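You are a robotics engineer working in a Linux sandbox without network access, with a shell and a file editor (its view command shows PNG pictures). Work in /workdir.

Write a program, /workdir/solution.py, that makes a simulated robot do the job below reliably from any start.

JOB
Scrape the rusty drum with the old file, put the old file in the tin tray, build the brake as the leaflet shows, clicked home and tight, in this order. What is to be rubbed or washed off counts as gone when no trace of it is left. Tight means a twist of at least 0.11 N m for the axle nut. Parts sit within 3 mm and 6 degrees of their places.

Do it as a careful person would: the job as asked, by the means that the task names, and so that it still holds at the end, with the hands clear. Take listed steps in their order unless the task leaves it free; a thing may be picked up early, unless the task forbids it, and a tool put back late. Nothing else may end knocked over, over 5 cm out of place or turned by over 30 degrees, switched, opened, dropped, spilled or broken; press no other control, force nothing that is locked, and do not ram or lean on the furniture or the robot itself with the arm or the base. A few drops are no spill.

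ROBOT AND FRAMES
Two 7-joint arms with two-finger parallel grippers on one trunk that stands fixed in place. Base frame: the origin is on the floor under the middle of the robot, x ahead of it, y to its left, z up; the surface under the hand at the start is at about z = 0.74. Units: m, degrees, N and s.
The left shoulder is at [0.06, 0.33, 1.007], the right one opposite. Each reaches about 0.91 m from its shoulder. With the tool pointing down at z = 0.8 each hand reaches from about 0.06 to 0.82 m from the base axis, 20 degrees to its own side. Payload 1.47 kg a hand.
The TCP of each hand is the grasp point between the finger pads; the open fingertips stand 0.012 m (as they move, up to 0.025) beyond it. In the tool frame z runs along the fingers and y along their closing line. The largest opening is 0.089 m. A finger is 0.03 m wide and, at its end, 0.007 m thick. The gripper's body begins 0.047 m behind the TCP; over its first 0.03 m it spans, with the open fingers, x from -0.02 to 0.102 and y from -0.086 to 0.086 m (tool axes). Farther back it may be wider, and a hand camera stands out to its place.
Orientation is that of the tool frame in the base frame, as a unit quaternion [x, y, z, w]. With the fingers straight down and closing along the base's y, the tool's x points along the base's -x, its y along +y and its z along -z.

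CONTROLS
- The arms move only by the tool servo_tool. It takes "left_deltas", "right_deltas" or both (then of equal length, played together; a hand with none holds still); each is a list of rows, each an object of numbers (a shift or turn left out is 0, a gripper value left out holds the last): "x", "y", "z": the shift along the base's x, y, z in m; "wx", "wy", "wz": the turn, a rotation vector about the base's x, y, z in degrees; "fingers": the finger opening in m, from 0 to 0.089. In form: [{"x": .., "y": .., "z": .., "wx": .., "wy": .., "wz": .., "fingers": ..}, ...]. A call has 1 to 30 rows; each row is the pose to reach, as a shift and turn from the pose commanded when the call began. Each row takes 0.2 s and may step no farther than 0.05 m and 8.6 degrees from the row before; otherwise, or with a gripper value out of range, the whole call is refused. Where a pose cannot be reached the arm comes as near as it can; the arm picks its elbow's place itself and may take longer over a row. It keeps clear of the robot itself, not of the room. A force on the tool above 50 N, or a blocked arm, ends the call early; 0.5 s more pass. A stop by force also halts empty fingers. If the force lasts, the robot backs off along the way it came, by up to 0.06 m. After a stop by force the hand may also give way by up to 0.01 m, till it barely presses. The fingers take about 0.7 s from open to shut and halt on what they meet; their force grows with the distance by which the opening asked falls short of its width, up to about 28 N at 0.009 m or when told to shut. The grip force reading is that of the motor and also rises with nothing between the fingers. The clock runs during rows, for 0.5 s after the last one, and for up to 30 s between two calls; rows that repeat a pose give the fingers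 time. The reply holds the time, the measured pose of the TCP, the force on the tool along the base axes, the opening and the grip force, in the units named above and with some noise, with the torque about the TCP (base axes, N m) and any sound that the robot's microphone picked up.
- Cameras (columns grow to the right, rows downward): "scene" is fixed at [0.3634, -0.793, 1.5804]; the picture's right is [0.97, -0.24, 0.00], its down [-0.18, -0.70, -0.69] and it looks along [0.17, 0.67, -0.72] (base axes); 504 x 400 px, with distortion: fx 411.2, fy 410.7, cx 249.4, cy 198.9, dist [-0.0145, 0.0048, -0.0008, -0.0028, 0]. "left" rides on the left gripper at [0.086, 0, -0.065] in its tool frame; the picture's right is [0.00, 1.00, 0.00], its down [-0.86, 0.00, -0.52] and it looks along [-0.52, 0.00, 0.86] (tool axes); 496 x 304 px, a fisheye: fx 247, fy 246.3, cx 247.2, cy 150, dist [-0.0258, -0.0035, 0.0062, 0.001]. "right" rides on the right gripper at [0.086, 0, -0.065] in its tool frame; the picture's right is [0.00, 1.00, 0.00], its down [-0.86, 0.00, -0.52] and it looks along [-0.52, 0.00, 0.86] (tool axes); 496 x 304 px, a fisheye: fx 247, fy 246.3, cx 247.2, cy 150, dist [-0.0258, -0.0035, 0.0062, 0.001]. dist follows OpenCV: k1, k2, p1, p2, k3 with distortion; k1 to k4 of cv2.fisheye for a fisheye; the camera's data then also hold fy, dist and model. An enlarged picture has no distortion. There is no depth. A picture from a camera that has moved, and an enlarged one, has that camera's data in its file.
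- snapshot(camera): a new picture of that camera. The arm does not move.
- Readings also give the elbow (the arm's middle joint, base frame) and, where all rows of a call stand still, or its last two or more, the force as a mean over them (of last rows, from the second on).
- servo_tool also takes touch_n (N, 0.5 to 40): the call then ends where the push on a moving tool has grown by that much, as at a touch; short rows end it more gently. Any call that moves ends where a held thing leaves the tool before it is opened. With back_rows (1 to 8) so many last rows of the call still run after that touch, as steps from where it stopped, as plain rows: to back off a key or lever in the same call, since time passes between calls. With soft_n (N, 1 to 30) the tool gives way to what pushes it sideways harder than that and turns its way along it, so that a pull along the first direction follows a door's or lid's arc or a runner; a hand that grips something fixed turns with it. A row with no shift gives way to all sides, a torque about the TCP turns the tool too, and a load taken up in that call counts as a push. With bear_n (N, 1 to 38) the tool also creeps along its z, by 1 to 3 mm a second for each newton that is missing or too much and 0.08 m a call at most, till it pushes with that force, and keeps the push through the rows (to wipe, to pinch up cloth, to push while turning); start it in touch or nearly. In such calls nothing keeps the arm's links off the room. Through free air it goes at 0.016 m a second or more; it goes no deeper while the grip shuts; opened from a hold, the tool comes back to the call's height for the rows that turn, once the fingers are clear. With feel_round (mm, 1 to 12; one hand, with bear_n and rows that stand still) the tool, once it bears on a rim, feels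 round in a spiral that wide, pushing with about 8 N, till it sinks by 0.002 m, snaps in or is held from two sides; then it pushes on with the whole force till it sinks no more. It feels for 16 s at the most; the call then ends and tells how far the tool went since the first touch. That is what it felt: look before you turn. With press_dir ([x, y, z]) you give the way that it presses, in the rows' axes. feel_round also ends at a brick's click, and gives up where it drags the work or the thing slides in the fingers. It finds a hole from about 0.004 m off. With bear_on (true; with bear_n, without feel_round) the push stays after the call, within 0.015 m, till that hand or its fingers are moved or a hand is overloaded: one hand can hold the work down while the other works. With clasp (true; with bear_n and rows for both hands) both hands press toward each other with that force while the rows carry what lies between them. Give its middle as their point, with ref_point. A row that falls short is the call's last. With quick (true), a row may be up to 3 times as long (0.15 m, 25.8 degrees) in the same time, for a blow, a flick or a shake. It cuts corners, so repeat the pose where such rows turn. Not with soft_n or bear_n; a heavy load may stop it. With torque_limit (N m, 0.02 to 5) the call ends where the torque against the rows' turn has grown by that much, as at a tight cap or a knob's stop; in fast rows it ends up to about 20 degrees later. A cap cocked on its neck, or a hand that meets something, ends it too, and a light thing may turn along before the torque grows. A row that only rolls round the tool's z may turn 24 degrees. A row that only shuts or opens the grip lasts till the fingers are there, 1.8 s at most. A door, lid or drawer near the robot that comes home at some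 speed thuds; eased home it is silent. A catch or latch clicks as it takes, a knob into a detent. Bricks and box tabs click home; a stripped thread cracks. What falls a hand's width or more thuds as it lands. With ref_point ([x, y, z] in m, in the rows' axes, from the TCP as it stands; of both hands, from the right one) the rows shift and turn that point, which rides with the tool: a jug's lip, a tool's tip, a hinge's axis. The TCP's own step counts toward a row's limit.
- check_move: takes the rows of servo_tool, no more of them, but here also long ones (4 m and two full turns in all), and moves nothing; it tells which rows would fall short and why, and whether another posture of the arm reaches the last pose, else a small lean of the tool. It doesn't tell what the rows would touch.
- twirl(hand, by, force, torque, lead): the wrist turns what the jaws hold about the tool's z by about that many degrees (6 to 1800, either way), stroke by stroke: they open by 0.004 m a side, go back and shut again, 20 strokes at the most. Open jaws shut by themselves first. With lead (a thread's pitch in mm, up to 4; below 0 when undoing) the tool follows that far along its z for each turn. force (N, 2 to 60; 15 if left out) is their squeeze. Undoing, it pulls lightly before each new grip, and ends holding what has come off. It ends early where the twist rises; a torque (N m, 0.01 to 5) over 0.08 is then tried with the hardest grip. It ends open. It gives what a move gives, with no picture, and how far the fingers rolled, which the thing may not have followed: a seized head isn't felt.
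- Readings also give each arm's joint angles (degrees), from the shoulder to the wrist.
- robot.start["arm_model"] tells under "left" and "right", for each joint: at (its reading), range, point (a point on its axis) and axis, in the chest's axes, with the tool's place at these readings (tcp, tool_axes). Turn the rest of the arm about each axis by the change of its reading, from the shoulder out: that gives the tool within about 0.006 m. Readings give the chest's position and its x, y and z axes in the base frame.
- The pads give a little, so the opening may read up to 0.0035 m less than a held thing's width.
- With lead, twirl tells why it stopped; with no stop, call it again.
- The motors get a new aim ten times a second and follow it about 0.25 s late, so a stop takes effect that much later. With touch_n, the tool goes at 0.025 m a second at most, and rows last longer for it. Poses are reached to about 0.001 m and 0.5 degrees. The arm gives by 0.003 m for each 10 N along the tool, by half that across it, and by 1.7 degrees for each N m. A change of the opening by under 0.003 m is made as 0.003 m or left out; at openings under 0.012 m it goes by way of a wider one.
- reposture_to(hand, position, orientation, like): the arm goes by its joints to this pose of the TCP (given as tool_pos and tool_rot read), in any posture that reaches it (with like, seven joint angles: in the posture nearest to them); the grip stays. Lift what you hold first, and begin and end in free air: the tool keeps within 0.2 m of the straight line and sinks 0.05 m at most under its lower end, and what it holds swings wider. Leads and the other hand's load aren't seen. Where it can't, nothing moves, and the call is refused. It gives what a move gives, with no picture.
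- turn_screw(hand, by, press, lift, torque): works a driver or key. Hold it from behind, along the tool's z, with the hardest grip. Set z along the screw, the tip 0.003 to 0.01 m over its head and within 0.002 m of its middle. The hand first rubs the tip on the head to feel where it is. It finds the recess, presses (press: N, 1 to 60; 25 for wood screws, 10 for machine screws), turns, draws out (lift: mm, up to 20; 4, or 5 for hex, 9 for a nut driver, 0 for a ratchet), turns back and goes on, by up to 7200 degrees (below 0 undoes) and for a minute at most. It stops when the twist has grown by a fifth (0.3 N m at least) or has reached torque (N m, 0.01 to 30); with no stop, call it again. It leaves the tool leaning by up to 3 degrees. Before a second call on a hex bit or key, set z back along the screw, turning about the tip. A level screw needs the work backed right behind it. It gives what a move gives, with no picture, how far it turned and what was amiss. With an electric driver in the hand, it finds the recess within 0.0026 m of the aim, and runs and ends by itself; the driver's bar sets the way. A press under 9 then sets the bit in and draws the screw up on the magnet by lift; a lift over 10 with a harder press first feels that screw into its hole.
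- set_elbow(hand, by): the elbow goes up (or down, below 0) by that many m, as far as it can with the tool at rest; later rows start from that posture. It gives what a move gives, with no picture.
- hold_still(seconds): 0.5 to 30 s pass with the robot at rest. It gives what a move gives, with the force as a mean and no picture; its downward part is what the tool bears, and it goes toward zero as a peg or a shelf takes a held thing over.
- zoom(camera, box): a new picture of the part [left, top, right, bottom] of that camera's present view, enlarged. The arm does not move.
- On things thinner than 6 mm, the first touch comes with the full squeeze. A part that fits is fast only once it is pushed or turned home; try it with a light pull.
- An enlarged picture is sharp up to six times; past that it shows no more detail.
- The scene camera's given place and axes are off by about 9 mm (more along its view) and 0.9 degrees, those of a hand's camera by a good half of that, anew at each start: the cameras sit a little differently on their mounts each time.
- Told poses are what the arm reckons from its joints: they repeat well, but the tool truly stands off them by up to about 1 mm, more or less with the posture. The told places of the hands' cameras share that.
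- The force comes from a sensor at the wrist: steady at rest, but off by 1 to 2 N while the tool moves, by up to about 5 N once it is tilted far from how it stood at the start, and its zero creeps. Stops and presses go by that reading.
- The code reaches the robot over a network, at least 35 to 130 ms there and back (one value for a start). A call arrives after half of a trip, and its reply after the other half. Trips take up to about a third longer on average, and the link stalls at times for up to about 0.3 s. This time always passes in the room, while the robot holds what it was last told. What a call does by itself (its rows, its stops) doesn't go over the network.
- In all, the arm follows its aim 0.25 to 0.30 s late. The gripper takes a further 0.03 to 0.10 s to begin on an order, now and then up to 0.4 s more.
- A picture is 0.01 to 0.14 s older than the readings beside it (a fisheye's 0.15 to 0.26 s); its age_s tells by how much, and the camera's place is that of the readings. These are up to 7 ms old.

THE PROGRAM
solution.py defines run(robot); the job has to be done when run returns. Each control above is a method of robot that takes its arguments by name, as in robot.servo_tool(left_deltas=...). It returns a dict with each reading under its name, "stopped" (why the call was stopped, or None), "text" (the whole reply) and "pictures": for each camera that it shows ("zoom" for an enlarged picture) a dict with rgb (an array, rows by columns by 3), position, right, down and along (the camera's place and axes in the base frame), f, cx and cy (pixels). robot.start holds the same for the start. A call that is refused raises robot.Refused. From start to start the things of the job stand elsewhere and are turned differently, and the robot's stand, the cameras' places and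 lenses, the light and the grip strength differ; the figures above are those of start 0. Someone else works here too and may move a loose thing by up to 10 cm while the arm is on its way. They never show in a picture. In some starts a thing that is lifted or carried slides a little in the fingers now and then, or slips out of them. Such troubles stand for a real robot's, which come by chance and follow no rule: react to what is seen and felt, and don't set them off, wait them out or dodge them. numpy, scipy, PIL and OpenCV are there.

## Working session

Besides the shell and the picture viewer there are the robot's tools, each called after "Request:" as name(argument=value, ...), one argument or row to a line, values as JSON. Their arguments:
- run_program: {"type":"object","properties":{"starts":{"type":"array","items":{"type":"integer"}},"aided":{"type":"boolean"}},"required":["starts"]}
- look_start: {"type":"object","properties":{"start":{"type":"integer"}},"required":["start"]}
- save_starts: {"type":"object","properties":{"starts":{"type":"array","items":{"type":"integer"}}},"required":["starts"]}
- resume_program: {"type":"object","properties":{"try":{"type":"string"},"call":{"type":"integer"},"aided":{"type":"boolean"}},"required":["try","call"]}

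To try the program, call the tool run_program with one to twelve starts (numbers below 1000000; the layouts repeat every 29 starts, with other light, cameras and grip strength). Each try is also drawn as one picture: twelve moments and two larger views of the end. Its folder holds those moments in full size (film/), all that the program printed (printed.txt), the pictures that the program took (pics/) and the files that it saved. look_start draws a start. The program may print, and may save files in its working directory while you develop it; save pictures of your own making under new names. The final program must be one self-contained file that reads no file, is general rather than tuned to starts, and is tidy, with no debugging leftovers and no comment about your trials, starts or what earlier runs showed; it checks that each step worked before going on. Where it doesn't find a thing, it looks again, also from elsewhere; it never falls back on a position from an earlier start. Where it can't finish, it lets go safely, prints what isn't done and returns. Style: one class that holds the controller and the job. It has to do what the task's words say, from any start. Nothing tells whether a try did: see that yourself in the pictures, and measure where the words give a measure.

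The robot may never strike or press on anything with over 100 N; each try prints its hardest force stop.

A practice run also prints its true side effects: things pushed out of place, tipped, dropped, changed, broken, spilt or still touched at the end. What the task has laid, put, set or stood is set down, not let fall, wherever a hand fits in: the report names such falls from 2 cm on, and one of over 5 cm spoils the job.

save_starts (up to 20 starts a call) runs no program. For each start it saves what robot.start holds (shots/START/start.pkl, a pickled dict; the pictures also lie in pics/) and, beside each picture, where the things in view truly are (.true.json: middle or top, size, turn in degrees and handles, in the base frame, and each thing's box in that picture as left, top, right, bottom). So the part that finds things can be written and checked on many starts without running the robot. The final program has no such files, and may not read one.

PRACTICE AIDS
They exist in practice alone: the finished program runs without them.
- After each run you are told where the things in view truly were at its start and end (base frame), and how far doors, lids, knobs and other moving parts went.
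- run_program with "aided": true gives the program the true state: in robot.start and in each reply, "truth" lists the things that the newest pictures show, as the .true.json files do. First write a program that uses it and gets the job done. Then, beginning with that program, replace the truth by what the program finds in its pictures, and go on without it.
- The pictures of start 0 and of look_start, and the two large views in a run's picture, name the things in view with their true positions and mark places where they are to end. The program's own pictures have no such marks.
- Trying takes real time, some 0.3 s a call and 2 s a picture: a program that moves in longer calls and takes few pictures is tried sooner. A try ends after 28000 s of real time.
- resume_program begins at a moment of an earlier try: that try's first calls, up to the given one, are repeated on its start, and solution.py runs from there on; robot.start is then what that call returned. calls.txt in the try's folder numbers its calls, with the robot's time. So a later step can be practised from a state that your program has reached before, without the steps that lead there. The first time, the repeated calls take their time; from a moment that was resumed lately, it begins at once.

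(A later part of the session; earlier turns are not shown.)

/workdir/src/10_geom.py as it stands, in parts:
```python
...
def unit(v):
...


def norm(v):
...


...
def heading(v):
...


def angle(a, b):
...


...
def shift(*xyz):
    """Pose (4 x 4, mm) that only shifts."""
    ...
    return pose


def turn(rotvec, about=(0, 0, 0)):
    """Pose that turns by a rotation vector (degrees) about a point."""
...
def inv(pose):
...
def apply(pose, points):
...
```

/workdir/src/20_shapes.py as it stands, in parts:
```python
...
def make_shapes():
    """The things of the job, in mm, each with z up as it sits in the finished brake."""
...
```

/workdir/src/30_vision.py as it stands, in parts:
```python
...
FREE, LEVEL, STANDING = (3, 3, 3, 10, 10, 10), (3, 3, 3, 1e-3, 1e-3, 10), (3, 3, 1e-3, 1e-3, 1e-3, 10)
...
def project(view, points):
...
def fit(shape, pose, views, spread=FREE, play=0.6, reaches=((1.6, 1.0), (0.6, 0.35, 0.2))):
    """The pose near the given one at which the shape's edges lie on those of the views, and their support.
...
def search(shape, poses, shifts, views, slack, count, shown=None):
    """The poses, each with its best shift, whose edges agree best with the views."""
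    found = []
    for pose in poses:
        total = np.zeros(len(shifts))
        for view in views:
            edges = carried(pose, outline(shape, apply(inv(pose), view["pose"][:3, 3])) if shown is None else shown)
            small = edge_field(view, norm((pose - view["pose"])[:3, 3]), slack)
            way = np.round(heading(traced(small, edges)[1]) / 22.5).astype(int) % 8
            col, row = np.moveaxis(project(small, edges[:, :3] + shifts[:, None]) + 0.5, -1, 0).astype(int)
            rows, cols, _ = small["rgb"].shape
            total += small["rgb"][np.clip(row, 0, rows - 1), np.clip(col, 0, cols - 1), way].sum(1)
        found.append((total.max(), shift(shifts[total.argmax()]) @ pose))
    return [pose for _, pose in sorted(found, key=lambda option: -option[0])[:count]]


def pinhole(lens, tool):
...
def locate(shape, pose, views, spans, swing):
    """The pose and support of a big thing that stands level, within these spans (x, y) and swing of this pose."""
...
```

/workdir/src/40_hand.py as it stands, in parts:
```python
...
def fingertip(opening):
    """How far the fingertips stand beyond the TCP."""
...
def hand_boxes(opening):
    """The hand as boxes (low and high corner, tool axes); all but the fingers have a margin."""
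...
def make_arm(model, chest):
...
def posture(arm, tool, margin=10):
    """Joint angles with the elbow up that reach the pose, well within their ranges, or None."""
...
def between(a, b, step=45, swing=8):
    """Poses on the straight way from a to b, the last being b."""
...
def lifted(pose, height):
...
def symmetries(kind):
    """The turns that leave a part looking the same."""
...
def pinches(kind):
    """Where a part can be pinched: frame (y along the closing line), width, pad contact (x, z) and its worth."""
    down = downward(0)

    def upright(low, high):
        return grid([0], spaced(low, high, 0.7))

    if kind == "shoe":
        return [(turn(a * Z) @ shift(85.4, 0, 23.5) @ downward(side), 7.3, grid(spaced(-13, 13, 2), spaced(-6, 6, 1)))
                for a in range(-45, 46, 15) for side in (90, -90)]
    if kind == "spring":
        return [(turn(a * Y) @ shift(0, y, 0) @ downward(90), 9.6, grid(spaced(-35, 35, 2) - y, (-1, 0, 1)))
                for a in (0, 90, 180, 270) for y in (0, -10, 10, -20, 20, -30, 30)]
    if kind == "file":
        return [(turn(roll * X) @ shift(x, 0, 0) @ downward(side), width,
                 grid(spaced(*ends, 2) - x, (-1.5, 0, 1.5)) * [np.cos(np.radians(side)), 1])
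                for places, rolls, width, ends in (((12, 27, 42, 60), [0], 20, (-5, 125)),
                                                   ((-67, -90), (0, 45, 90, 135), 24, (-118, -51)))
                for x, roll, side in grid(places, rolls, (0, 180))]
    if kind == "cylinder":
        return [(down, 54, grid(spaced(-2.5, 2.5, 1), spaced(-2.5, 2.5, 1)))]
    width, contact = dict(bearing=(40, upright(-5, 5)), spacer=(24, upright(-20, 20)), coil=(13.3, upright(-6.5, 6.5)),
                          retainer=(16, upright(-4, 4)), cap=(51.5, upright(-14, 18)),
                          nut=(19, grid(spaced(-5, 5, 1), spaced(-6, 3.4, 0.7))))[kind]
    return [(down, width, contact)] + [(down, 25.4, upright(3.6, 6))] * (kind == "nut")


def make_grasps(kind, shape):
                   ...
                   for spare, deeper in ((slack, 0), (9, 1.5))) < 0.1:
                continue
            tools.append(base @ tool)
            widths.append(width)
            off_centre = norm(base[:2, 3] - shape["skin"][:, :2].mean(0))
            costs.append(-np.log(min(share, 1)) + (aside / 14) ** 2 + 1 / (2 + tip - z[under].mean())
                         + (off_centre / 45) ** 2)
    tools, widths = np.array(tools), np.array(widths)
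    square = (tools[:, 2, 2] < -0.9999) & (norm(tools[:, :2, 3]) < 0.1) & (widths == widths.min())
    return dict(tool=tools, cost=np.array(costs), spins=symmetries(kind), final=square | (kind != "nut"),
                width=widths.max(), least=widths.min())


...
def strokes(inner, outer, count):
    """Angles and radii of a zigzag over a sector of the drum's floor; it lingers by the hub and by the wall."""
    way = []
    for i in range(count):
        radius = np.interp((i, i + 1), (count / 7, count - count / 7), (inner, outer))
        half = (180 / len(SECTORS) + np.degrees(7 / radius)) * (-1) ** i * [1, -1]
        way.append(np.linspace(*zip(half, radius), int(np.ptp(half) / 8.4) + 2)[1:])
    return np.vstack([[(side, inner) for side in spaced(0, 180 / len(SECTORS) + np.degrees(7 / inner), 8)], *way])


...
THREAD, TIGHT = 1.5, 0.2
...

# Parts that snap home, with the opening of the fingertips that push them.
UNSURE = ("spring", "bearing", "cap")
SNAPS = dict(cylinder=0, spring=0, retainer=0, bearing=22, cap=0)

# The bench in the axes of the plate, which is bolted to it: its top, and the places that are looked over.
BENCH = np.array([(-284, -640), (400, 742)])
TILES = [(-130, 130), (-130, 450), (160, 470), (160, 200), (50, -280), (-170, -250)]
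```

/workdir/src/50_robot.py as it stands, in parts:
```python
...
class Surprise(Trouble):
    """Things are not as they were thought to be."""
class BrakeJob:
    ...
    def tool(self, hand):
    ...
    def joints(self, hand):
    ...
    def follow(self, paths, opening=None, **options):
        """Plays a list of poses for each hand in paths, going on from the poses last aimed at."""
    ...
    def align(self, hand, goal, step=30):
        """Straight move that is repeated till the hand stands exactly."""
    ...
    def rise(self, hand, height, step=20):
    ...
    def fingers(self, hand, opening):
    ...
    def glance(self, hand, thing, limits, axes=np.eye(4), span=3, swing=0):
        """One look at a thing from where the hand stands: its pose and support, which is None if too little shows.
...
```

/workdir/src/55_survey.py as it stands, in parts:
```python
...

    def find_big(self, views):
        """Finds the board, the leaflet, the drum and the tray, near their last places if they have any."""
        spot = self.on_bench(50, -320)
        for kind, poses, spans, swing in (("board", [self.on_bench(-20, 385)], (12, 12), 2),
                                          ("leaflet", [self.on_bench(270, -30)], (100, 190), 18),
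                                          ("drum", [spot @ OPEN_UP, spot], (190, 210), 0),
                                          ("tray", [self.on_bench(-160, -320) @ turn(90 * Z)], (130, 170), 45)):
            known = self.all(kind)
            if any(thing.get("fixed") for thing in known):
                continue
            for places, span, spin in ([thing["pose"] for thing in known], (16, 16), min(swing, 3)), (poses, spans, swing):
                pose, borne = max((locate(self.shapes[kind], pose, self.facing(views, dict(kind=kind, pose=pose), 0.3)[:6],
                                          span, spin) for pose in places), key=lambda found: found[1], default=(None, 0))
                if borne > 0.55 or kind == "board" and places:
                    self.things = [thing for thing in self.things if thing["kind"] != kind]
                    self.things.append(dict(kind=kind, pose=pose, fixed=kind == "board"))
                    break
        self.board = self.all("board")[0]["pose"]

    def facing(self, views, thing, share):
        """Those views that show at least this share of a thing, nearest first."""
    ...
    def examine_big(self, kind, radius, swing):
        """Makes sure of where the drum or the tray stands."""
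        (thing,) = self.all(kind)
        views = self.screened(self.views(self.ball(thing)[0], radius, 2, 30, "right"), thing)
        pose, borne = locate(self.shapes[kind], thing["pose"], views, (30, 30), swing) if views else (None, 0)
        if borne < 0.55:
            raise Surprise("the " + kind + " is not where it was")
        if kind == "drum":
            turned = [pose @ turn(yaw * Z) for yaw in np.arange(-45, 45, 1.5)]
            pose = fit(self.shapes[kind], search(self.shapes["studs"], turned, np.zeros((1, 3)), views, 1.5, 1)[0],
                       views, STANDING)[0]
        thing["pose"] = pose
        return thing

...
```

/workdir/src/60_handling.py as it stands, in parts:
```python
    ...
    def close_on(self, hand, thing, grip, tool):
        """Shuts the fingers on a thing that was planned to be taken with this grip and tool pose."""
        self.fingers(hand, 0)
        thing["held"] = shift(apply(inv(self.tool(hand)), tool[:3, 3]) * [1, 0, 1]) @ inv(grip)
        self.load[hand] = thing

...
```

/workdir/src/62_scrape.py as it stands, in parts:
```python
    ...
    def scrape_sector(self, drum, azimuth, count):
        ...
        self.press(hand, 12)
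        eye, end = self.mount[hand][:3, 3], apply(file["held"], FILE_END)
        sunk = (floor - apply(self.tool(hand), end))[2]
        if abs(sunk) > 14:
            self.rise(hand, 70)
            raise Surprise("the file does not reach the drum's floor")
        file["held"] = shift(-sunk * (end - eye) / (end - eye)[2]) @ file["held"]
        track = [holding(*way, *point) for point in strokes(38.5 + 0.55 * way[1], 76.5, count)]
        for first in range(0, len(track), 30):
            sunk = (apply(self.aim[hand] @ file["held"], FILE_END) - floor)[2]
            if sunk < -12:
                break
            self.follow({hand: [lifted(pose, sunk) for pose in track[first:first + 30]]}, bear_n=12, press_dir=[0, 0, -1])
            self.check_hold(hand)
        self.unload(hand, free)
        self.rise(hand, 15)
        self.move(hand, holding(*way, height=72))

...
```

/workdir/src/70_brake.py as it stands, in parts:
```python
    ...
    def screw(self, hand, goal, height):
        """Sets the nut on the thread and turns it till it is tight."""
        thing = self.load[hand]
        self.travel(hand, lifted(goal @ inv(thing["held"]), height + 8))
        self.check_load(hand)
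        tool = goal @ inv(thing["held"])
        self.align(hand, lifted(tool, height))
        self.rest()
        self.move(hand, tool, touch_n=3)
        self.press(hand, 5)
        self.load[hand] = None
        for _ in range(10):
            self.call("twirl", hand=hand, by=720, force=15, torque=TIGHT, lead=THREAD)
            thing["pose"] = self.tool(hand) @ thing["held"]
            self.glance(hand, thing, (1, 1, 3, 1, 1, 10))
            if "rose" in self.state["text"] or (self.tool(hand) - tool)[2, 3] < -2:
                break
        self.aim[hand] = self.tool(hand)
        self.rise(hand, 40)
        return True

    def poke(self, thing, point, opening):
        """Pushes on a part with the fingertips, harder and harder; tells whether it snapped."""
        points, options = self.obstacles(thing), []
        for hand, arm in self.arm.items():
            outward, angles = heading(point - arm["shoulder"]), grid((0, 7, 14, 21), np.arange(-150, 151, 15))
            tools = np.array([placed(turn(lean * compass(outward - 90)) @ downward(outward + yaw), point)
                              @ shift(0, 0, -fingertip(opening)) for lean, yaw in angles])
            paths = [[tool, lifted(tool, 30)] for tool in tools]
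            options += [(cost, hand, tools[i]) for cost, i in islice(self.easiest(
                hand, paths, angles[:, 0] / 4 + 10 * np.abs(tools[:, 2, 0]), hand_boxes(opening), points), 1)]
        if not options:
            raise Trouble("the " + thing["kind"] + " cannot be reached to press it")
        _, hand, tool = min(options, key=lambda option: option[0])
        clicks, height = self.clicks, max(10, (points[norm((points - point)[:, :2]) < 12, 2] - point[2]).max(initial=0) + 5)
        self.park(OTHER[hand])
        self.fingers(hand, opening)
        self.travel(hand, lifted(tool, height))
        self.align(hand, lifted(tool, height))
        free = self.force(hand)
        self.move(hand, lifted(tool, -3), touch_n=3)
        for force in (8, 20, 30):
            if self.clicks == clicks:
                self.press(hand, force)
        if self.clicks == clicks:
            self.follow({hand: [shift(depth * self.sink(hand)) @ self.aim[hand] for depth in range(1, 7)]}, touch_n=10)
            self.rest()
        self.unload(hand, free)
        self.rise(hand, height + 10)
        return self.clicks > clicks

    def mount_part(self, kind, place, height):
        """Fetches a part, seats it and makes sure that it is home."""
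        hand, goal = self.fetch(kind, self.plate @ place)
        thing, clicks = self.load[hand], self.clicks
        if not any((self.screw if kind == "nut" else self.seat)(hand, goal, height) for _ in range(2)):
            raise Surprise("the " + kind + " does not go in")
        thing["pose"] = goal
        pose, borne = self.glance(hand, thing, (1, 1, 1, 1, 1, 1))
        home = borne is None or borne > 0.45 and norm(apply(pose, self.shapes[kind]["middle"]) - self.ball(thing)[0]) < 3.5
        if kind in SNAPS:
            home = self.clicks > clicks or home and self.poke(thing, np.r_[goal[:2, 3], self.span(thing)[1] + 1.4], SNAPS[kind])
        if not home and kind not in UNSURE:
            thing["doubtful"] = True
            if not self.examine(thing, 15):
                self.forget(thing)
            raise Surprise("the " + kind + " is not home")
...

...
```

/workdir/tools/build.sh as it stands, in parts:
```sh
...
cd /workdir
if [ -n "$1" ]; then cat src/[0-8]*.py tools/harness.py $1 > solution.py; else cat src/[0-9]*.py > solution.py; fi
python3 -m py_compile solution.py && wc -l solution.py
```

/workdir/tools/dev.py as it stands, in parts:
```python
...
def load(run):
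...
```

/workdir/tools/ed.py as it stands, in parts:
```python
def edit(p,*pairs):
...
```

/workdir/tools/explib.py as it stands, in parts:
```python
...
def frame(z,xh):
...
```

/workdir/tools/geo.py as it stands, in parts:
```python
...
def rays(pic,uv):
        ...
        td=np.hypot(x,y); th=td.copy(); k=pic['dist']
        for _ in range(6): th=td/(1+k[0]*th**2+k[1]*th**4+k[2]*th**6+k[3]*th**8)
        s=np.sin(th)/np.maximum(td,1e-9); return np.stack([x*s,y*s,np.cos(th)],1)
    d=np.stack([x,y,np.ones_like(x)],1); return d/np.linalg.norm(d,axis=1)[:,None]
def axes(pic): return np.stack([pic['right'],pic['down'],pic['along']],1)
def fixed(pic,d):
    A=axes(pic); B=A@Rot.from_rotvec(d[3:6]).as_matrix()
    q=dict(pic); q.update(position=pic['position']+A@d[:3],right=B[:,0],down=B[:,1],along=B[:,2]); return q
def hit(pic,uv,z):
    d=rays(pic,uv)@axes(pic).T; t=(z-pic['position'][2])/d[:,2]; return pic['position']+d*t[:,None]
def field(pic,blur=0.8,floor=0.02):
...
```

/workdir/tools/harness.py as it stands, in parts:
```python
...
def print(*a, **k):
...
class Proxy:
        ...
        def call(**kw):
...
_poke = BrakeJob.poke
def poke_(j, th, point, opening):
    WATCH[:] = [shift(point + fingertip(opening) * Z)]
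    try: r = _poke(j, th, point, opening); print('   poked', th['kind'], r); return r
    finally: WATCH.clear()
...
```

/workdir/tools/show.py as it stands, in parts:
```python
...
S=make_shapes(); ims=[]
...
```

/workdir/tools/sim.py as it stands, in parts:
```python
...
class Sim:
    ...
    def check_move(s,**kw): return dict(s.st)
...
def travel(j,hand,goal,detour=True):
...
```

```bash
cd /workdir; grep -A14 '#565 t850' runs/035_start5/detail.txt | cut -c1-220 | head -3; grep -B2 -A8 '#576 t866 grab' runs/035_start5/detail.txt | cut -c1-260; python3 tools/show.py 035_start5 61,62,81,82,83,84,85,120,121 3 0.8 o
```

```text
 .#565 t850 servo r [ 608.5 -382.3  816.9] F [ 1.2 -1.2  0.3] M [ 7 10  7] w9.1 g28 n1 
#565 t850 grabbed right off [-0.  -0.2  0.2] [-0.3  0.  -0.2] F [ 1.2 -1.2  0.3] w 9.1
 .#566 t852 servo l [ 340.6  480.2 1066.9] F [0.1 0.7 0. ] M [-9  2  2] w23.7 g0 n1 
 .#575 t865 servo l [ 610.  -263.9  815.3] F [ 1.7 -0.4  0.1] M [ 7 22 -5] w23.7 g0 n2 {'touch_n': 4}
 .#576 t866 servo l [ 610.  -263.8  815.4] F [ 3.9 -0.5  0. ] M [ 2 22 -3] w9.6 g28 n1 
#576 t866 grabbed left off [ 0.4 -0.3 -0.8] [ 0.2 -0.3  0.4] F [ 3.9 -0.5  0. ] w 9.6
 .#577 t869 servo l [ 609.4 -263.2  829. ] F [  2.3  -1.1 -11.3] M [15 23  0] w9.6 g28 n6 r [ 608.  -382.1  831. ] F [  0.9   0.5 -11.1] M [ 0 31 13] w9.1 g28 n6 
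   #578 servo: stopped in row 4 (right hand): the held thing left the tool
 .#578 t870 servo l [ 602.3 -254.6  837.1] F [  0.2   1.8 -12.4] M [25  2 -5] w9.6 g28 n21 r [ 608.9 -382.2  897.9] F [ 1.  -0.1 -0.1] M [ 2 15  4] w0.0 g23 n21 
Looking again: a thing slipped out of the fingers
 .#580 t874 servo l [ 602.1 -255.   837.1] F [ 1.6 -0.2  0.5] M [ 6 25 -5] w18.4 g0 n1 
 .#581 t875 servo l [ 602.  -255.4  886.9] F [ 1.3 -0.4  0.2] M [ 7 20 -2] w18.4 g0 n3 
 .#582 t876 servo r [ 608.5 -382.   898.1] F [ 1.1 -0.1 -0.2] M [ 2 15  4] w12.8 g0 n1 
 .#583 t878 servo r [ 608.2 -381.8  955.2] F [ 1.1 -0.2 -0.1] M [ 4 17  4] w12.8 g0 n3 
(1191, 1191, 3)
```

View /workdir/view/a.png

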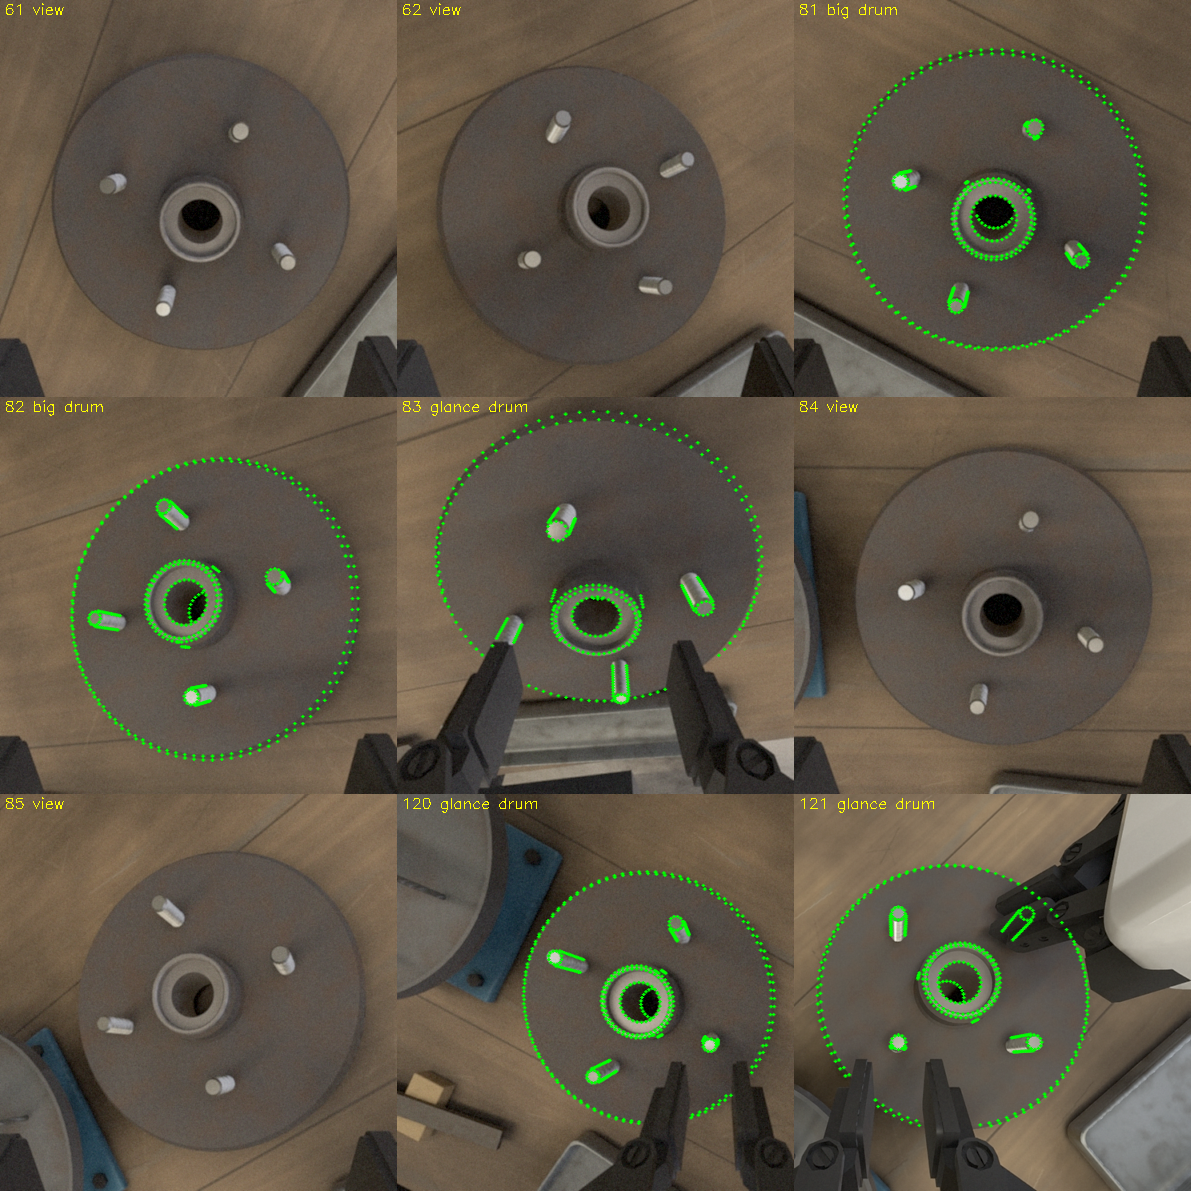

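```bash
cd /workdir; ls runs/035_start5 runs/035_start5/film; sed -n '574,582p' runs/035_start5/calls.txt | cut -c1-600; ls runs/035_start5/pics | wc -l; ls runs/035_start5/pics | tail -5
```

```text
runs/035_start5:
calls.txt
detail.txt
film
film.png
log.pkl
pics
printed.txt
solution.py

runs/035_start5/film:
00_0s.png
01_41s.png
02_75s.png
03_119s.png
04_177s.png
05_224s.png
06_311s.png
07_385s.png
08_544s.png
09_745s.png
10_828s.png
11_927s.png
574 864.7 s servo_tool
575 866.0 s servo_tool
576 868.7 s servo_tool
577 870.4 s servo_tool
578 872.1 s hold_still
579 873.9 s servo_tool
580 875.3 s servo_tool
581 876.4 s servo_tool
582 877.7 s servo_tool
274
669_zoom.png
672_zoom.json
672_zoom.png
675_zoom.json
675_zoom.png
```

```bash
cd /workdir; cat > /tmp/a.py <<'E'
exec(open('/workdir/tools/dev.py').read())
d=load('035_start5'); 
import pickle
st=pickle.load(open('/workdir/shots/5/start.pkl','rb'))
arm={h:make_arm(st['arm_model'][h],shift(0,0,1007)) for h in('left','right')}
e=d['log'][121]
print(e['tools']); print(d['plate'])
T=e['tools']['left']@shift(45*Z)
for h in (0,15,40,80,120,175):
    P=lifted(T,h); z=P[:3,2]; wrist=P[:3,3]-247*z-arm['left']['shoulder']; print(h,norm(wrist - 76 * unit(wrist - z * (wrist * z).sum())),posture(arm['left'],P))
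for t in d['things']: print(t['kind'],t['pose'][:3,3],angle(t['pose'][:3,2],Z))
E
python3 /tmp/a.py; grep '#57[0-9] ' runs/035_start5/detail.txt | cut -c1-200; python3 tools/show.py 035_start5 122,123,130,131,132,133 3 0.8 o
```

```text
{'left': array([[   0.5579,   -0.7119,    0.4265,  590.5   ],
       [  -0.5679,   -0.7022,   -0.4293, -244.3   ],
       [   0.6051,   -0.0027,   -0.7961,  852.5   ],
       [   0.    ,    0.    ,    0.    ,    1.    ]]), 'right': array([[   0.7812,    0.4875,    0.3899,  608.8154],
       [   0.4398,   -0.8731,    0.2105, -382.2783],
       [   0.4431,    0.007 ,   -0.8964,  816.5115],
       [   0.    ,    0.    ,    0.    ,    1.    ]])}
[[   1.       -0.001     0.      613.3749]
 [   0.001     1.        0.     -110.0495]
 [  -0.        0.        1.      799.2246]
 [   0.        0.        0.        1.    ]]
0 600.4563844794861 [48.4263 59.366  -1.7324 67.6006 -0.8752 15.8448  3.3499]
15 599.6537957368523 [48.412  57.7289 -1.6914 67.9771 -0.9055 17.1043  3.3094]
40 599.1487359317805 [48.3809 55.2081 -1.6178 68.2151 -0.9538 19.3852  3.2419]
80 600.5082198114677 [48.3159 51.73   -1.4885 67.5898 -1.0187 23.4858  3.1296]
120 604.5168844727211 [48.2375 48.9881 -1.35   65.6821 -1.061  28.1329  3.0071]
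175 614.2533091727814 [48.1195 46.6402 -1.162  60.6605 -1.0704 35.4993  2.8148]
plate [ 613.3749 -110.0495  799.2246] 0.0
block [ 417.4349 -169.2485  739.2246] 0.0
board [593.465  274.8184 739.2246] 6.9884384818971375e-06
file [ 412.3129 -130.75    752.9425] 8.537736462515939e-07
shoe [806.5768  41.9027 738.9603] 0.0
shoe [449.2943 151.4499 738.681 ] 1.2074182697257333e-06
spring [705.1984 201.3088 756.1153] 89.64232720917992
spring [750.4711 282.5457 755.8568] 91.77797709270725
bearing [ 613.3749 -110.0495  817.2246] 0.0
bearing [642.1062 478.6287 745.8644] 1.4787793334710982e-06
cap [611.0439  48.2332 756.8087] 0.0
cylinder [600.5786 251.4095 762.0716] 87.10577743165007
spacer [ 613.3749 -110.0495  843.2246] 0.0
coil [784.9071 366.5192 746.7749] 0.0
coil [574.9848 407.4324 747.0943] 0.0
nut [695.1984 354.0902 758.2705] 8.537736462515939e-07
retainer [480.2136 276.2071 755.752 ] 0.0
retainer [367.9085 262.905  743.887 ] 0.0
leaflet [861.3868 -12.0441 739.2246] 3.52019892386405e-06
drum [ 607.2419 -310.598   739.2246] 2.4148365394514667e-06
tray [ 411.5293 -459.2506  739.2246] 1.2518779069552075e-05
 .#572 t860 servo l [ 594.5 -250.   844.2] F [ 1.6 -0.4  0. ] M [ 5 20 -5] w23.7 g0 n2 
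 .#573 t861 servo l [ 594.6 -249.1  844. ] F [ 1.4 -0.5  0.3] M [ 9 21 -3] w23.7 g0 n2 
 .#574 t862 servo l [ 594.8 -248.1  844.6] F [ 1.7 -0.4  0.2] M [ 5 23 -6] w23.7 g0 n2 
 .#575 t865 servo l [ 610.  -263.9  815.3] F [ 1.7 -0.4  0.1] M [ 7 22 -5] w23.7 g0 n2 {'touch_n': 4}
 .#576 t866 servo l [ 610.  -263.8  815.4] F [ 3.9 -0.5  0. ] M [ 2 22 -3] w9.6 g28 n1 
#576 t866 grabbed left off [ 0.4 -0.3 -0.8] [ 0.2 -0.3  0.4] F [ 3.9 -0.5  0. ] w 9.6
 .#577 t869 servo l [ 609.4 -263.2  829. ] F [  2.3  -1.1 -11.3] M [15 23  0] w9.6 g28 n6 r [ 608.  -382.1  831. ] F [  0.9   0.5 -11.1] M [ 0 31 13] w9.1 g28 n6 
   #578 servo: stopped in row 4 (right hand): the held thing left the tool
 .#578 t870 servo l [ 602.3 -254.6  837.1] F [  0.2   1.8 -12.4] M [25  2 -5] w9.6 g28 n21 r [ 608.9 -382.2  897.9] F [ 1.  -0.1 -0.1] M [ 2 15  4] w0.0 g23 n21 
(794, 1191, 3)
```

View /workdir/runs/035_start5/film.png

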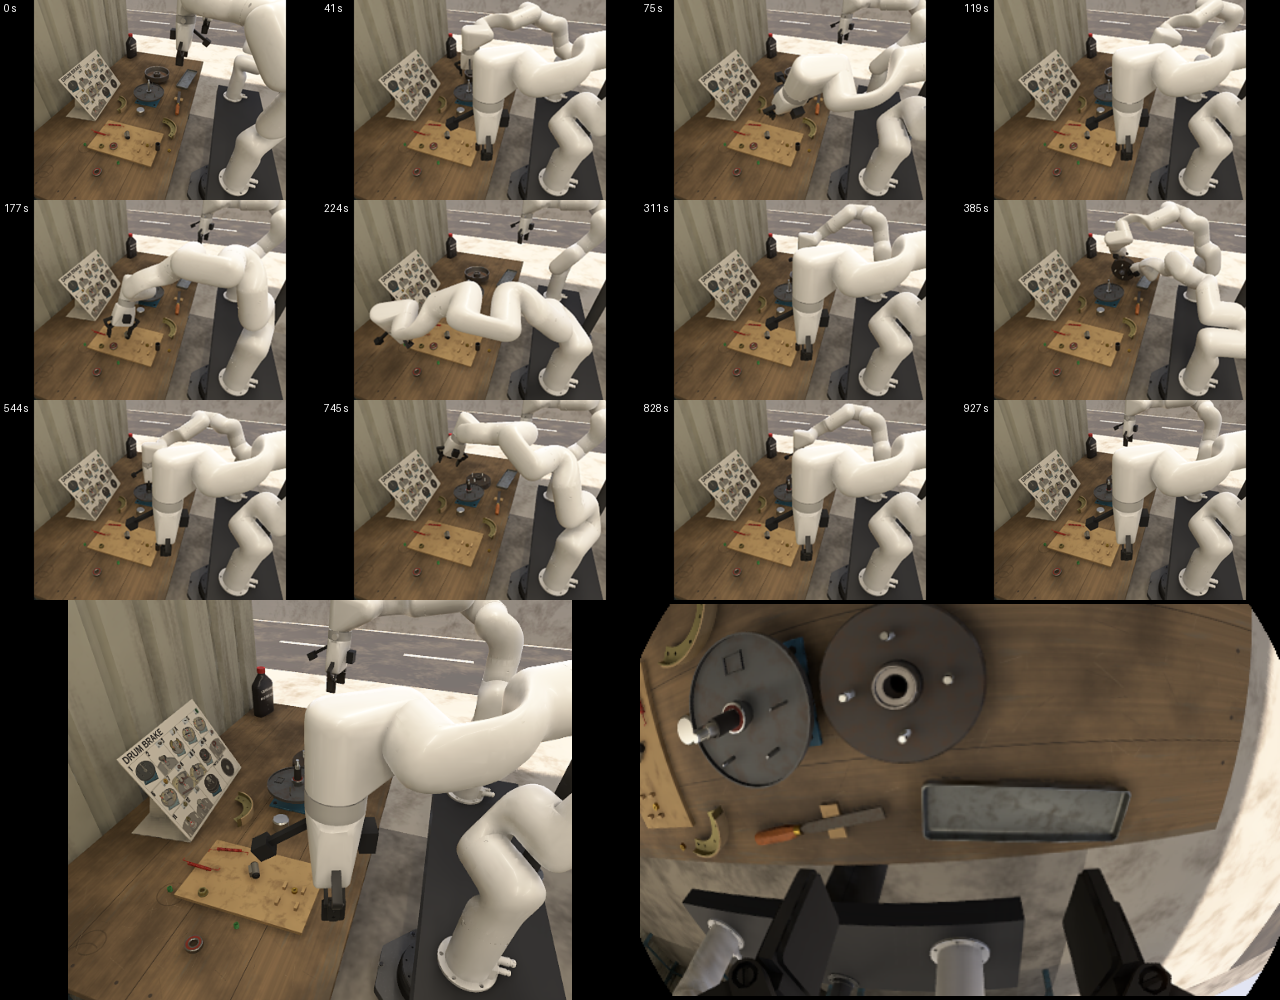

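```bash
cd /workdir
cat > /tmp/a.py <<'E'
exec(open('/workdir/tools/dev.py').read())
d=load('035_start5'); S=make_shapes(); L=d['log']
for idx,c in (((61,62),(-19,-415)),((81,82),(-19,-410)),((84,85),(0,-213)),((112,113),(0,-213))):
    views=[L[i]['view'] for i in idx]
    for yaw in (0,20):
        p0=d['plate']@shift(*c,-60)@turn(yaw*Z)
        pose,b=locate(S['drum'],p0,views,(30,30),0)
        turned=[pose@turn(y*Z) for y in np.arange(-45,45,1.5)]
        p,sh=fit(S['drum'],search(S['studs'],turned,np.zeros((1,3)),views,1.5,1)[0],views,STANDING)
        print(idx,yaw,round(b,2),apply(inv(d['plate']),pose[:3,3]),'->',round(sh.mean(),2),apply(inv(d['plate']),p[:3,3]),heading(p[:3,0]).round(1))
d=load('035_start10')
for t in d['things']: print(t['kind'],apply(inv(d['plate']),t['pose'][:3,3]),angle(t['pose'][:3,2],Z).round(),t.get('fixed'))
print(d['plate'])
E
python3 /tmp/a.py;  grep -v '^ \.' runs/035_start10/detail.txt | cut -c1-180 | tail -32
```

```text
(61, 62) 0 0.62 [ -18.8616 -409.997   -60.    ] -> 0.62 [ -18.8707 -409.9998  -60.    ] 1.1
(61, 62) 20 0.52 [ -18.6082 -410.0545  -60.    ] -> 0.62 [ -18.8539 -409.9722  -60.    ] 1.1
(81, 82) 0 0.65 [ -18.4804 -409.9268  -60.    ] -> 0.65 [ -18.4868 -409.922   -60.    ] 1.2
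(81, 82) 20 0.55 [ -18.4903 -409.8957  -60.    ] -> 0.65 [ -18.487  -409.9232  -60.    ] 1.2
(84, 85) 0 0.54 [   0.3465 -213.4873  -60.    ] -> 0.64 [   0.2554 -213.5042  -60.    ] -15.0
(84, 85) 20 0.54 [   0.298  -213.4816  -60.    ] -> 0.64 [   0.2587 -213.5133  -60.    ] -15.0
(112, 113) 0 0.56 [   0.2606 -213.364   -60.    ] -> 0.66 [   0.2566 -213.4023  -60.    ] -15.2
(112, 113) 20 0.55 [   0.3048 -213.374   -60.    ] -> 0.66 [   0.266  -213.4233  -60.    ] -15.1
plate [-0.  0.  0.] 0.0 True
block [-196.  -59.  -60.] 0.0 True
board [-20.3948 384.389  -60.    ] 0.0 True
leaflet [243.759  -78.9079 -60.    ] 0.0 False
drum [  53.4878 -314.6307   13.    ] 180.0 False
tray [-164.2592 -374.3468  -60.    ] 0.0 False
file [-214.173   116.6978  -48.0047] 0.0 None
shoe [-0.  0.  0.] 0.0 True
shoe [-0.  0.  0.] 0.0 True
spring [40.  0. 21.] 0.0 True
spring [-50.3609 505.8631 -45.5105] 127.0 None
bearing [ 23.2822 585.1154 -53.3131] 0.0 None
bearing [ 46.466  441.8113 -41.5742] 0.0 None
cap [190.8922 501.1521 -42.442 ] 0.0 None
cylinder [66.   0.  16.3] 0.0 True
spacer [-133.1645  389.6656  -28.1097] 0.0 None
coil [-113.7887  504.8122  -52.7869] 0.0 None
coil [-204.132   475.0187  -53.322 ] 0.0 None
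nut [-255.4929  410.0397  -52.9083] 0.0 None
retainer [-148.865   246.1321  -55.5764] 0.0 None
retainer [264.2646 344.951  -55.5674] 0.0 None
[[   1.        0.0021    0.      563.0057]
 [  -0.0021    1.        0.     -110.3082]
 [   0.       -0.        1.      800.0144]
 [   0.        0.        0.        1.    ]]
#311 t476   press 6  right off [ 0.2  0.8 -1. ] [-0.1 -0.7 -0.2] F [-1.7 -0.3  6. ] w 7.2
#314 t479   unloaded right off [ 0.3  0.8 -0.7] [-0.1 -0.3 -0.2] F [ 0.1  0.  -1.6] w 7.2
   [62] glance shoe [ 0.5  0.6 -0.3] [-0.1 -0.2  0.1] q 0.65
== CHECKPOINT 3 call 318 t482
   [63] glance spring [-0.3  0.1 -0. ] [-0. -0. -0.] q 0.95
#331 t510 picked spring lean 0 left [512.  247.6 809.8] F [0.2 0.5 0.2] w 9.9
   [64] held spring [-0.3  0.1 -0.1] [ 0.   1.1 -0.1] q 0.89
#348 t536 taken over right [380.2 -90.9 985.4] F [0.3 0.1 0.3] w 9.9
   [65] held spring [-0.1  0.2 -0.1] [0.1 0.1 0.1] q 0.85
#358 t550   touch right off [ 0.4 -0.2  8.2] [ 0.1  0.3 -0.4] F [0.6 0.3 0. ] w 9.9
#359 t553   press 6  right off [-0.7  0.3  1.8] [-0.  -0.3 -0.2] F [1.8 2.  5.5] w 9.9
#360 t555   press 14  right off [-0.7  0.3  1.5] [ 0.2 -0.7 -0.2] F [ 1.3  0.7 13.3] w 9.9
#363 t558   unloaded right off [-0.5  0.2  1.7] [ 0.2 -0.3 -0.2] F [1.1 1.4 3.3] w 9.9
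   [66] glance spring [-0.5 -0.  -0.1] [-0.   0.2  0.5] q 0.82
#376 t575   press 8  right off [1.4 0.4 1.1] [0. 0. 0.] F [-0.3 -0.4  8.1] w 0.0
   #377 servo: heard: snap
#377 t577   press 20  right off [ 0.9  0.1 -0.1] [0. 0. 0.] F [-3.5 -1.5 20.6] w 0.0
   poked spring True
== CHECKPOINT 4 call 381 t582
Traceback (most recent call last):
  File "solution.py", line 2133, in run
    try: main(j)
  File "solution.py", line 2156, in main
    j.attempt(j.mount_drum,place) if kind=='drum' else j.attempt(j.mount_part,kind,place,height)
  File "solution.py", line 2021, in attempt
    return step(*arguments)
  File "solution.py", line 1983, in mount_part
    hand, goal = self.fetch(kind, self.plate @ place)
  File "solution.py", line 1584, in fetch
    raise Trouble("there is no way to take the " + kind)
<run_path>.Trouble: there is no way to take the spring
```

```bash
cd /workdir; cat > /tmp/a.py <<'E'
exec(open('/workdir/tools/dev.py').read())
d=load('035_start10'); S=make_shapes(); L=d['log']
sp=[t for t in d['things'] if t['kind']=='spring'][1]
print(inv(d['plate'])@sp['pose']); sk=apply(sp['pose'],S['spring']['skin']); print(sk[:,2].min(),sk[:,2].max())
print([i for i,e in enumerate(L) if e['tag']=='exam spring'])
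E
python3 /tmp/a.py; grep -n "" runs/035_start10/detail.txt | grep examine | head; python3 tools/show.py 035_start10 | tr ';' '\n' | grep spring | head -4
```

```text
[[ -0.64    -0.1216  -0.7587 -50.3609]
 [  0.101    0.9655  -0.2399 505.8631]
 [  0.7617  -0.2301  -0.6057 -45.5105]
 [  0.       0.       0.       1.    ]]
742.1354657561234 776.1752194004354
[26, 27, 28, 29]
 26 exam spring 85
 27 exam spring 88
 28 exam spring 91
 29 exam spring 94
```

```bash
cd /workdir; python3 tools/show.py 035_start10 26,27,28,29 2 1.2 o
```

```text
(1190, 1190, 3)
```

View /workdir/view/a.png

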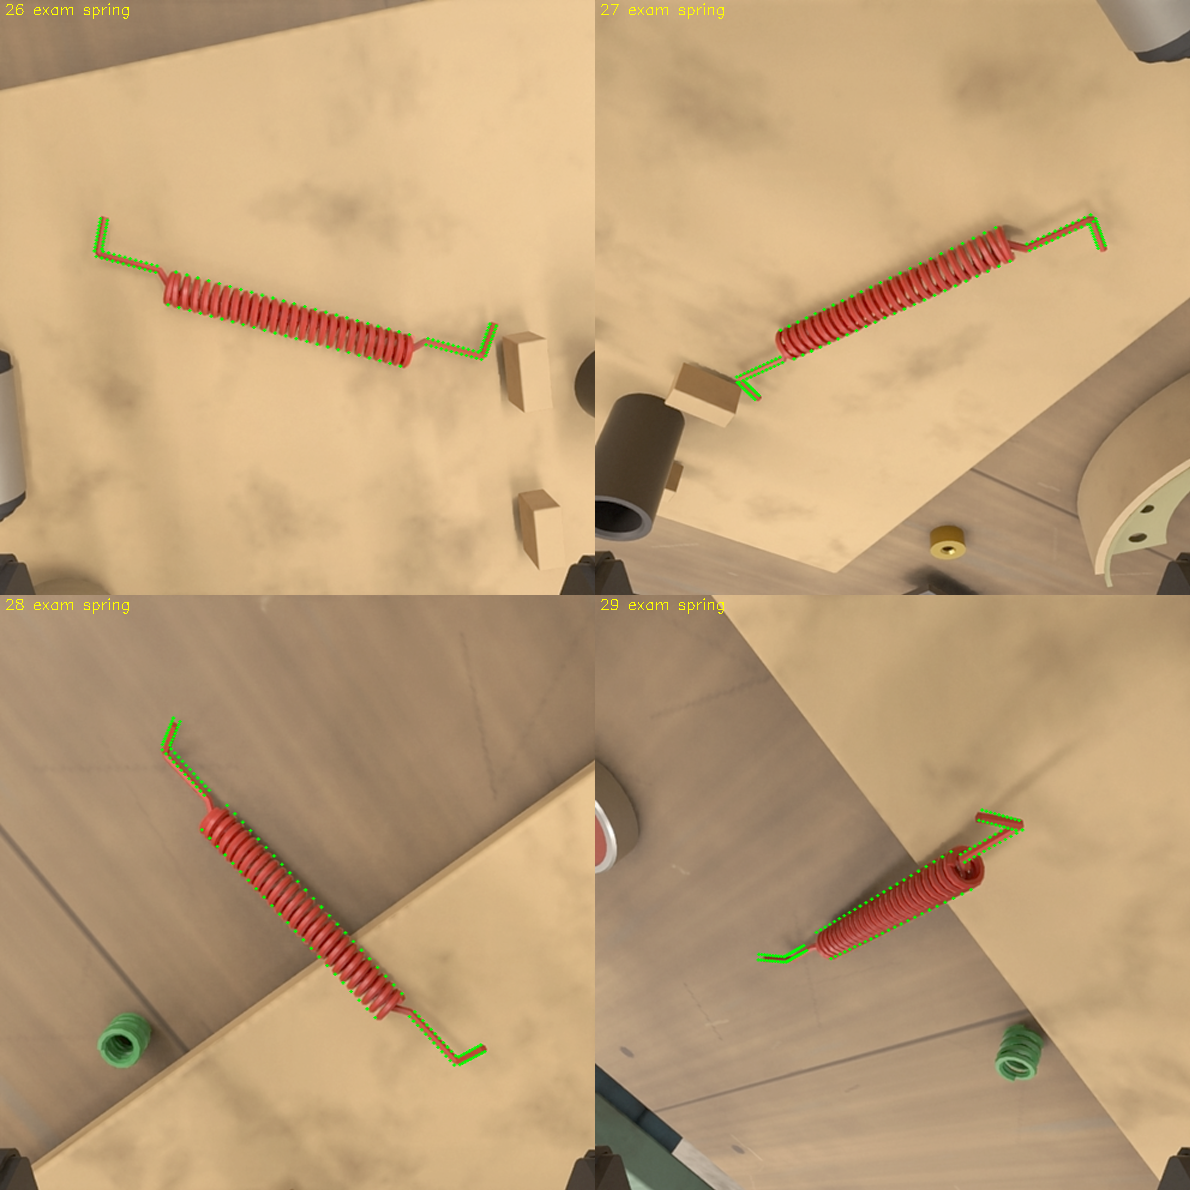

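```bash
cd /workdir; cat > /tmp/a.py <<'E'
exec(open('/workdir/tools/ed.py').read())
edit('src/30_vision.py',
("""            col, row = np.moveaxis(project(small, edges[:, :3] + shifts[:, None]) + 0.5, -1, 0).astype(int)
            rows, cols, _ = small["rgb"].shape
            total += small["rgb"][np.clip(row, 0, rows - 1), np.clip(col, 0, cols - 1), way].sum(1)
""","""            rows, cols, _ = small["rgb"].shape
            for first in range(0, len(shifts), 128):
                some = slice(first, first + 128)
                col, row = np.moveaxis(project(small, edges[:, :3] + shifts[some, None]) + 0.5, -1, 0).astype(int)
                total[some] += small["rgb"][np.clip(row, 0, rows - 1), np.clip(col, 0, cols - 1), way].sum(1)
"""))
edit('src/40_hand.py',
("for a in (0, 90, 180, 270) for y in (0, -10, 10, -20, 20, -30, 30)]","for a in range(0, 360, 15) for y in (0, -20, 20, -30, 30) + (-10, 10) * (a == 0)]"),
("""    square = (tools[:, 2, 2] < -0.9999) & (norm(tools[:, :2, 3]) < 0.1) & (widths == widths.min())
    return dict(tool=tools, cost=np.array(costs), spins=symmetries(kind), final=square | (kind != "nut"),
""","""    final = dict(nut=(tools[:, 2, 2] < -0.9999) & (norm(tools[:, :2, 3]) < 0.1) & (widths == widths.min()),
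                 spring=np.abs(tools[:, 2, 1]) < 0.01).get(kind, widths > 0)
    return dict(tool=tools, cost=np.array(costs), spins=symmetries(kind), final=final,
"""),
("int(np.ptp(half) / 8.4) + 2)[1:])","int(np.ptp(half) / 7.6) + 2)[1:])"),
("np.degrees(7 / inner), 8)], *way])","np.degrees(7 / inner), 7)], *way])"),
(("# Parts that snap home, with","\n# The bench"),"""SNAPS = ("cylinder", "spring", "retainer", "cap")
"""))
edit('src/55_survey.py',
("""        if borne < 0.55:
            raise Surprise("the " + kind + " is not where it was")
        if kind == "drum":
            turned = [pose @ turn(yaw * Z) for yaw in np.arange(-45, 45, 1.5)]
            pose = fit(self.shapes[kind], search(self.shapes["studs"], turned, np.zeros((1, 3)), views, 1.5, 1)[0],
                       views, STANDING)[0]
""","""        if borne < 0.45:
            raise Surprise("the " + kind + " is not where it was")
"""),
("""        pose, borne = locate(self.shapes[kind], thing["pose"], views, (30, 30), swing) if views else (None, 0)
""","""        pose, borne = self.spot(kind, thing["pose"], views, (30, 30), swing)
"""),
("""                pose, borne = max((locate(self.shapes[kind], pose, self.facing(views, dict(kind=kind, pose=pose), 0.3)[:6],
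                                          span, spin) for pose in places), key=lambda found: found[1], default=(None, 0))
                if borne > 0.55 or""","""                pose, borne = max((self.spot(kind, pose, self.facing(views, dict(kind=kind, pose=pose), 0.3)[:6], span, spin)
                                   for pose in places), key=lambda found: found[1], default=(None, 0))
                if borne > 0.52 or"""),
("""    def find_big(self, views):""",'''    def spot(self, kind, pose, views, spans, swing):
        """The pose and support of a big thing near this pose; the drum's turn is told by its studs."""
        if not views:
            return pose, 0
        pose, borne = locate(self.shapes[kind], pose, views, spans, swing)
        if kind != "drum":
            return pose, borne
        turned = [pose @ turn(yaw * Z) for yaw in np.arange(-45, 45, 1.5)]
        pose = search(self.shapes["studs"], turned, np.zeros((1, 3)), views, 1.5, 1)[0]
        pose, shares = fit(self.shapes[kind], pose, views, STANDING)
        return pose, shares.mean()

    def find_big(self, views):'''))
edit('src/62_scrape.py',
("""        for first in range(0, len(track), 30):""","""        for first in range(0, len(track), 28):"""),
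("""            self.follow({hand: [lifted(pose, sunk) for pose in track[first:first + 30]]}, bear_n=12, press_dir=[0, 0, -1])
""","""            ahead = [lifted(pose, sunk) for pose in track[first:first + 28]]
            self.follow({hand: between(self.aim[hand], ahead[0]) + ahead[1:]}, bear_n=12, press_dir=[0, 0, -1])
"""))
edit('src/70_brake.py',
("""        for _ in range(10):
            self.call("twirl", hand=hand, by=720, force=15, torque=TIGHT, lead=THREAD)
            thing["pose"] = self.tool(hand) @ thing["held"]
            self.glance(hand, thing, (1, 1, 3, 1, 1, 10))
            if "rose" in self.state["text"] or (self.tool(hand) - tool)[2, 3] < -2:
                break
        self.aim[hand] = self.tool(hand)
        self.rise(hand, 40)
        return True
""","""        for _ in range(6):
            tight = "torque" in (self.call("twirl", hand=hand, by=900, force=15, torque=TIGHT, lead=THREAD) or "")
            if tight or (self.tool(hand) - tool)[2, 3] < -3:
                break
        print('   nut', tight, (self.tool(hand) - tool)[:3, 3])
        self.aim[hand] = self.tool(hand)
        self.rise(hand, 40)
        return True
"""),
("def poke(self, thing, point, opening):","def poke(self, thing, point):"),
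("-fingertip(opening))","-fingertip(0))"),("hand_boxes(opening), points), 1)]","hand_boxes(0), points), 1)]"),("self.fingers(hand, opening)\n        self.travel(hand, lifted(tool, height))","self.fingers(hand, 0)\n        self.travel(hand, lifted(tool, height))"),
(" + 1.4], SNAPS[kind])"," + 1.4])"),("if not home and kind not in UNSURE:","if not home:"))
edit('tools/harness.py',("def poke_(j, th, point, opening):","def poke_(j, th, point):"),("fingertip(opening) * Z","fingertip(0) * Z"),("_poke(j, th, point, opening)","_poke(j, th, point)"))
E
python3 /tmp/a.py
cat > f1.py <<'E'
def main(j):
    T=dict(left=np.array([[0.5579,-0.7119,0.4265,590.5],[-0.5679,-0.7022,-0.4293,-244.3],[0.6051,-0.0027,-0.7961,852.5],[0,0,0,1]])@shift(45*Z),
      right=np.array([[0.7812,0.4875,0.3899,608.8154],[0.4398,-0.8731,0.2105,-382.2783],[0.4431,0.007,-0.8964,816.5115],[0,0,0,1]]))
    T={h:lifted(frame(t[:3,2],t[:3,0],t[:3,3]),60) for h,t in T.items()}
    j.things=[dict(kind='plate',pose=shift(613,-110,800))]
    for h in ('right','left'): j.fingers(h,9); j.travel(h,T[h]); j.align(h,T[h]); print(h,j.joints(h),posture(j.arm[h],T[h]))
    for step in (18,-18,6,-6):
        rows={h+'_deltas':[dict(z=step*k/1000) for k in range(1,1+abs(108//step))] for h in T}
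        _print(j.robot.check_move(**rows)['text'][:500])
        t=j.state['time']; j.call('servo_tool',**rows); _print(step,round(j.state['time']-t,1),j.state['stopped'],*[(j.tool(h)[:3,3],j.joints(h)) for h in T])
E
tools/build.sh f1.py
```

```text
2162 solution.py
```

Request:
run_program(
  starts=[5],
)

```text
start 5: the program ran to its end; ended at 17 s after 12 calls; force stops 0; side effects: none; picture: runs/036_start5/film.png
truly, at the start (base frame, m): old file middle [0.412, -0.131, 0.752], turned -81.0 degrees; rusty drum middle [0.644, -0.377, 0.776], turned -20.0 degrees; tray top [0.411, -0.459, 0.744], turned -97.0 degrees; new brake shoe middle [0.402, 0.119, 0.755], turned -146.0 degrees; hold-down spring middle [0.785, 0.366, 0.747], turned 120.0 degrees; wheel bearing middle [0.642, 0.478, 0.746], turned 153.0 degrees; new brake shoe middle [0.755, 0.016, 0.755], turned -154.0 degrees; hold-down spring middle [0.575, 0.407, 0.747], turned 118.0 degrees; wheel bearing middle [0.637, 0.336, 0.758], turned 167.0 degrees; bearing spacer middle [0.424, 0.279, 0.772], turned -117.0 degrees; wheel cylinder middle [0.603, 0.252, 0.763], turned -58.0 degrees; return spring middle [0.704, 0.206, 0.757], turned 13.0 degrees; spring retainer middle [0.368, 0.263, 0.744], turned -23.0 degrees; return spring middle [0.75, 0.278, 0.757], turned 179.0 degrees; spring retainer middle [0.48, 0.276, 0.756], turned -111.0 degrees; axle nut middle [0.695, 0.353, 0.758], turned 180.0 degrees
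truly, at the end (base frame, m): old file middle [0.412, -0.131, 0.752], turned -81.0 degrees; rusty drum middle [0.644, -0.377, 0.776], turned -20.0 degrees; tray top [0.411, -0.459, 0.744], turned -97.0 degrees; new brake shoe middle [0.402, 0.119, 0.755], turned -146.0 degrees; hold-down spring middle [0.785, 0.366, 0.747], turned 120.0 degrees; wheel bearing middle [0.642, 0.478, 0.746], turned 153.0 degrees; new brake shoe middle [0.755, 0.016, 0.755], turned -154.0 degrees; hold-down spring middle [0.575, 0.407, 0.747], turned 118.0 degrees; wheel bearing middle [0.637, 0.336, 0.758], turned 167.0 degrees; bearing spacer middle [0.424, 0.279, 0.772], turned -117.0 degrees; wheel cylinder middle [0.603, 0.252, 0.763], turned -58.0 degrees; return spring middle [0.704, 0.206, 0.757], turned 13.0 degrees; spring retainer middle [0.368, 0.263, 0.744], turned -23.0 degrees; return spring middle [0.75, 0.278, 0.757], turned 179.0 degrees; spring retainer middle [0.48, 0.276, 0.756], turned -111.0 degrees; axle nut middle [0.695, 0.353, 0.758], turned 180.0 degrees

[] v for k, v in kw.items() if k.endswith('_n') or k == 'feel_round'} or '')
KeyError: 'time'
```

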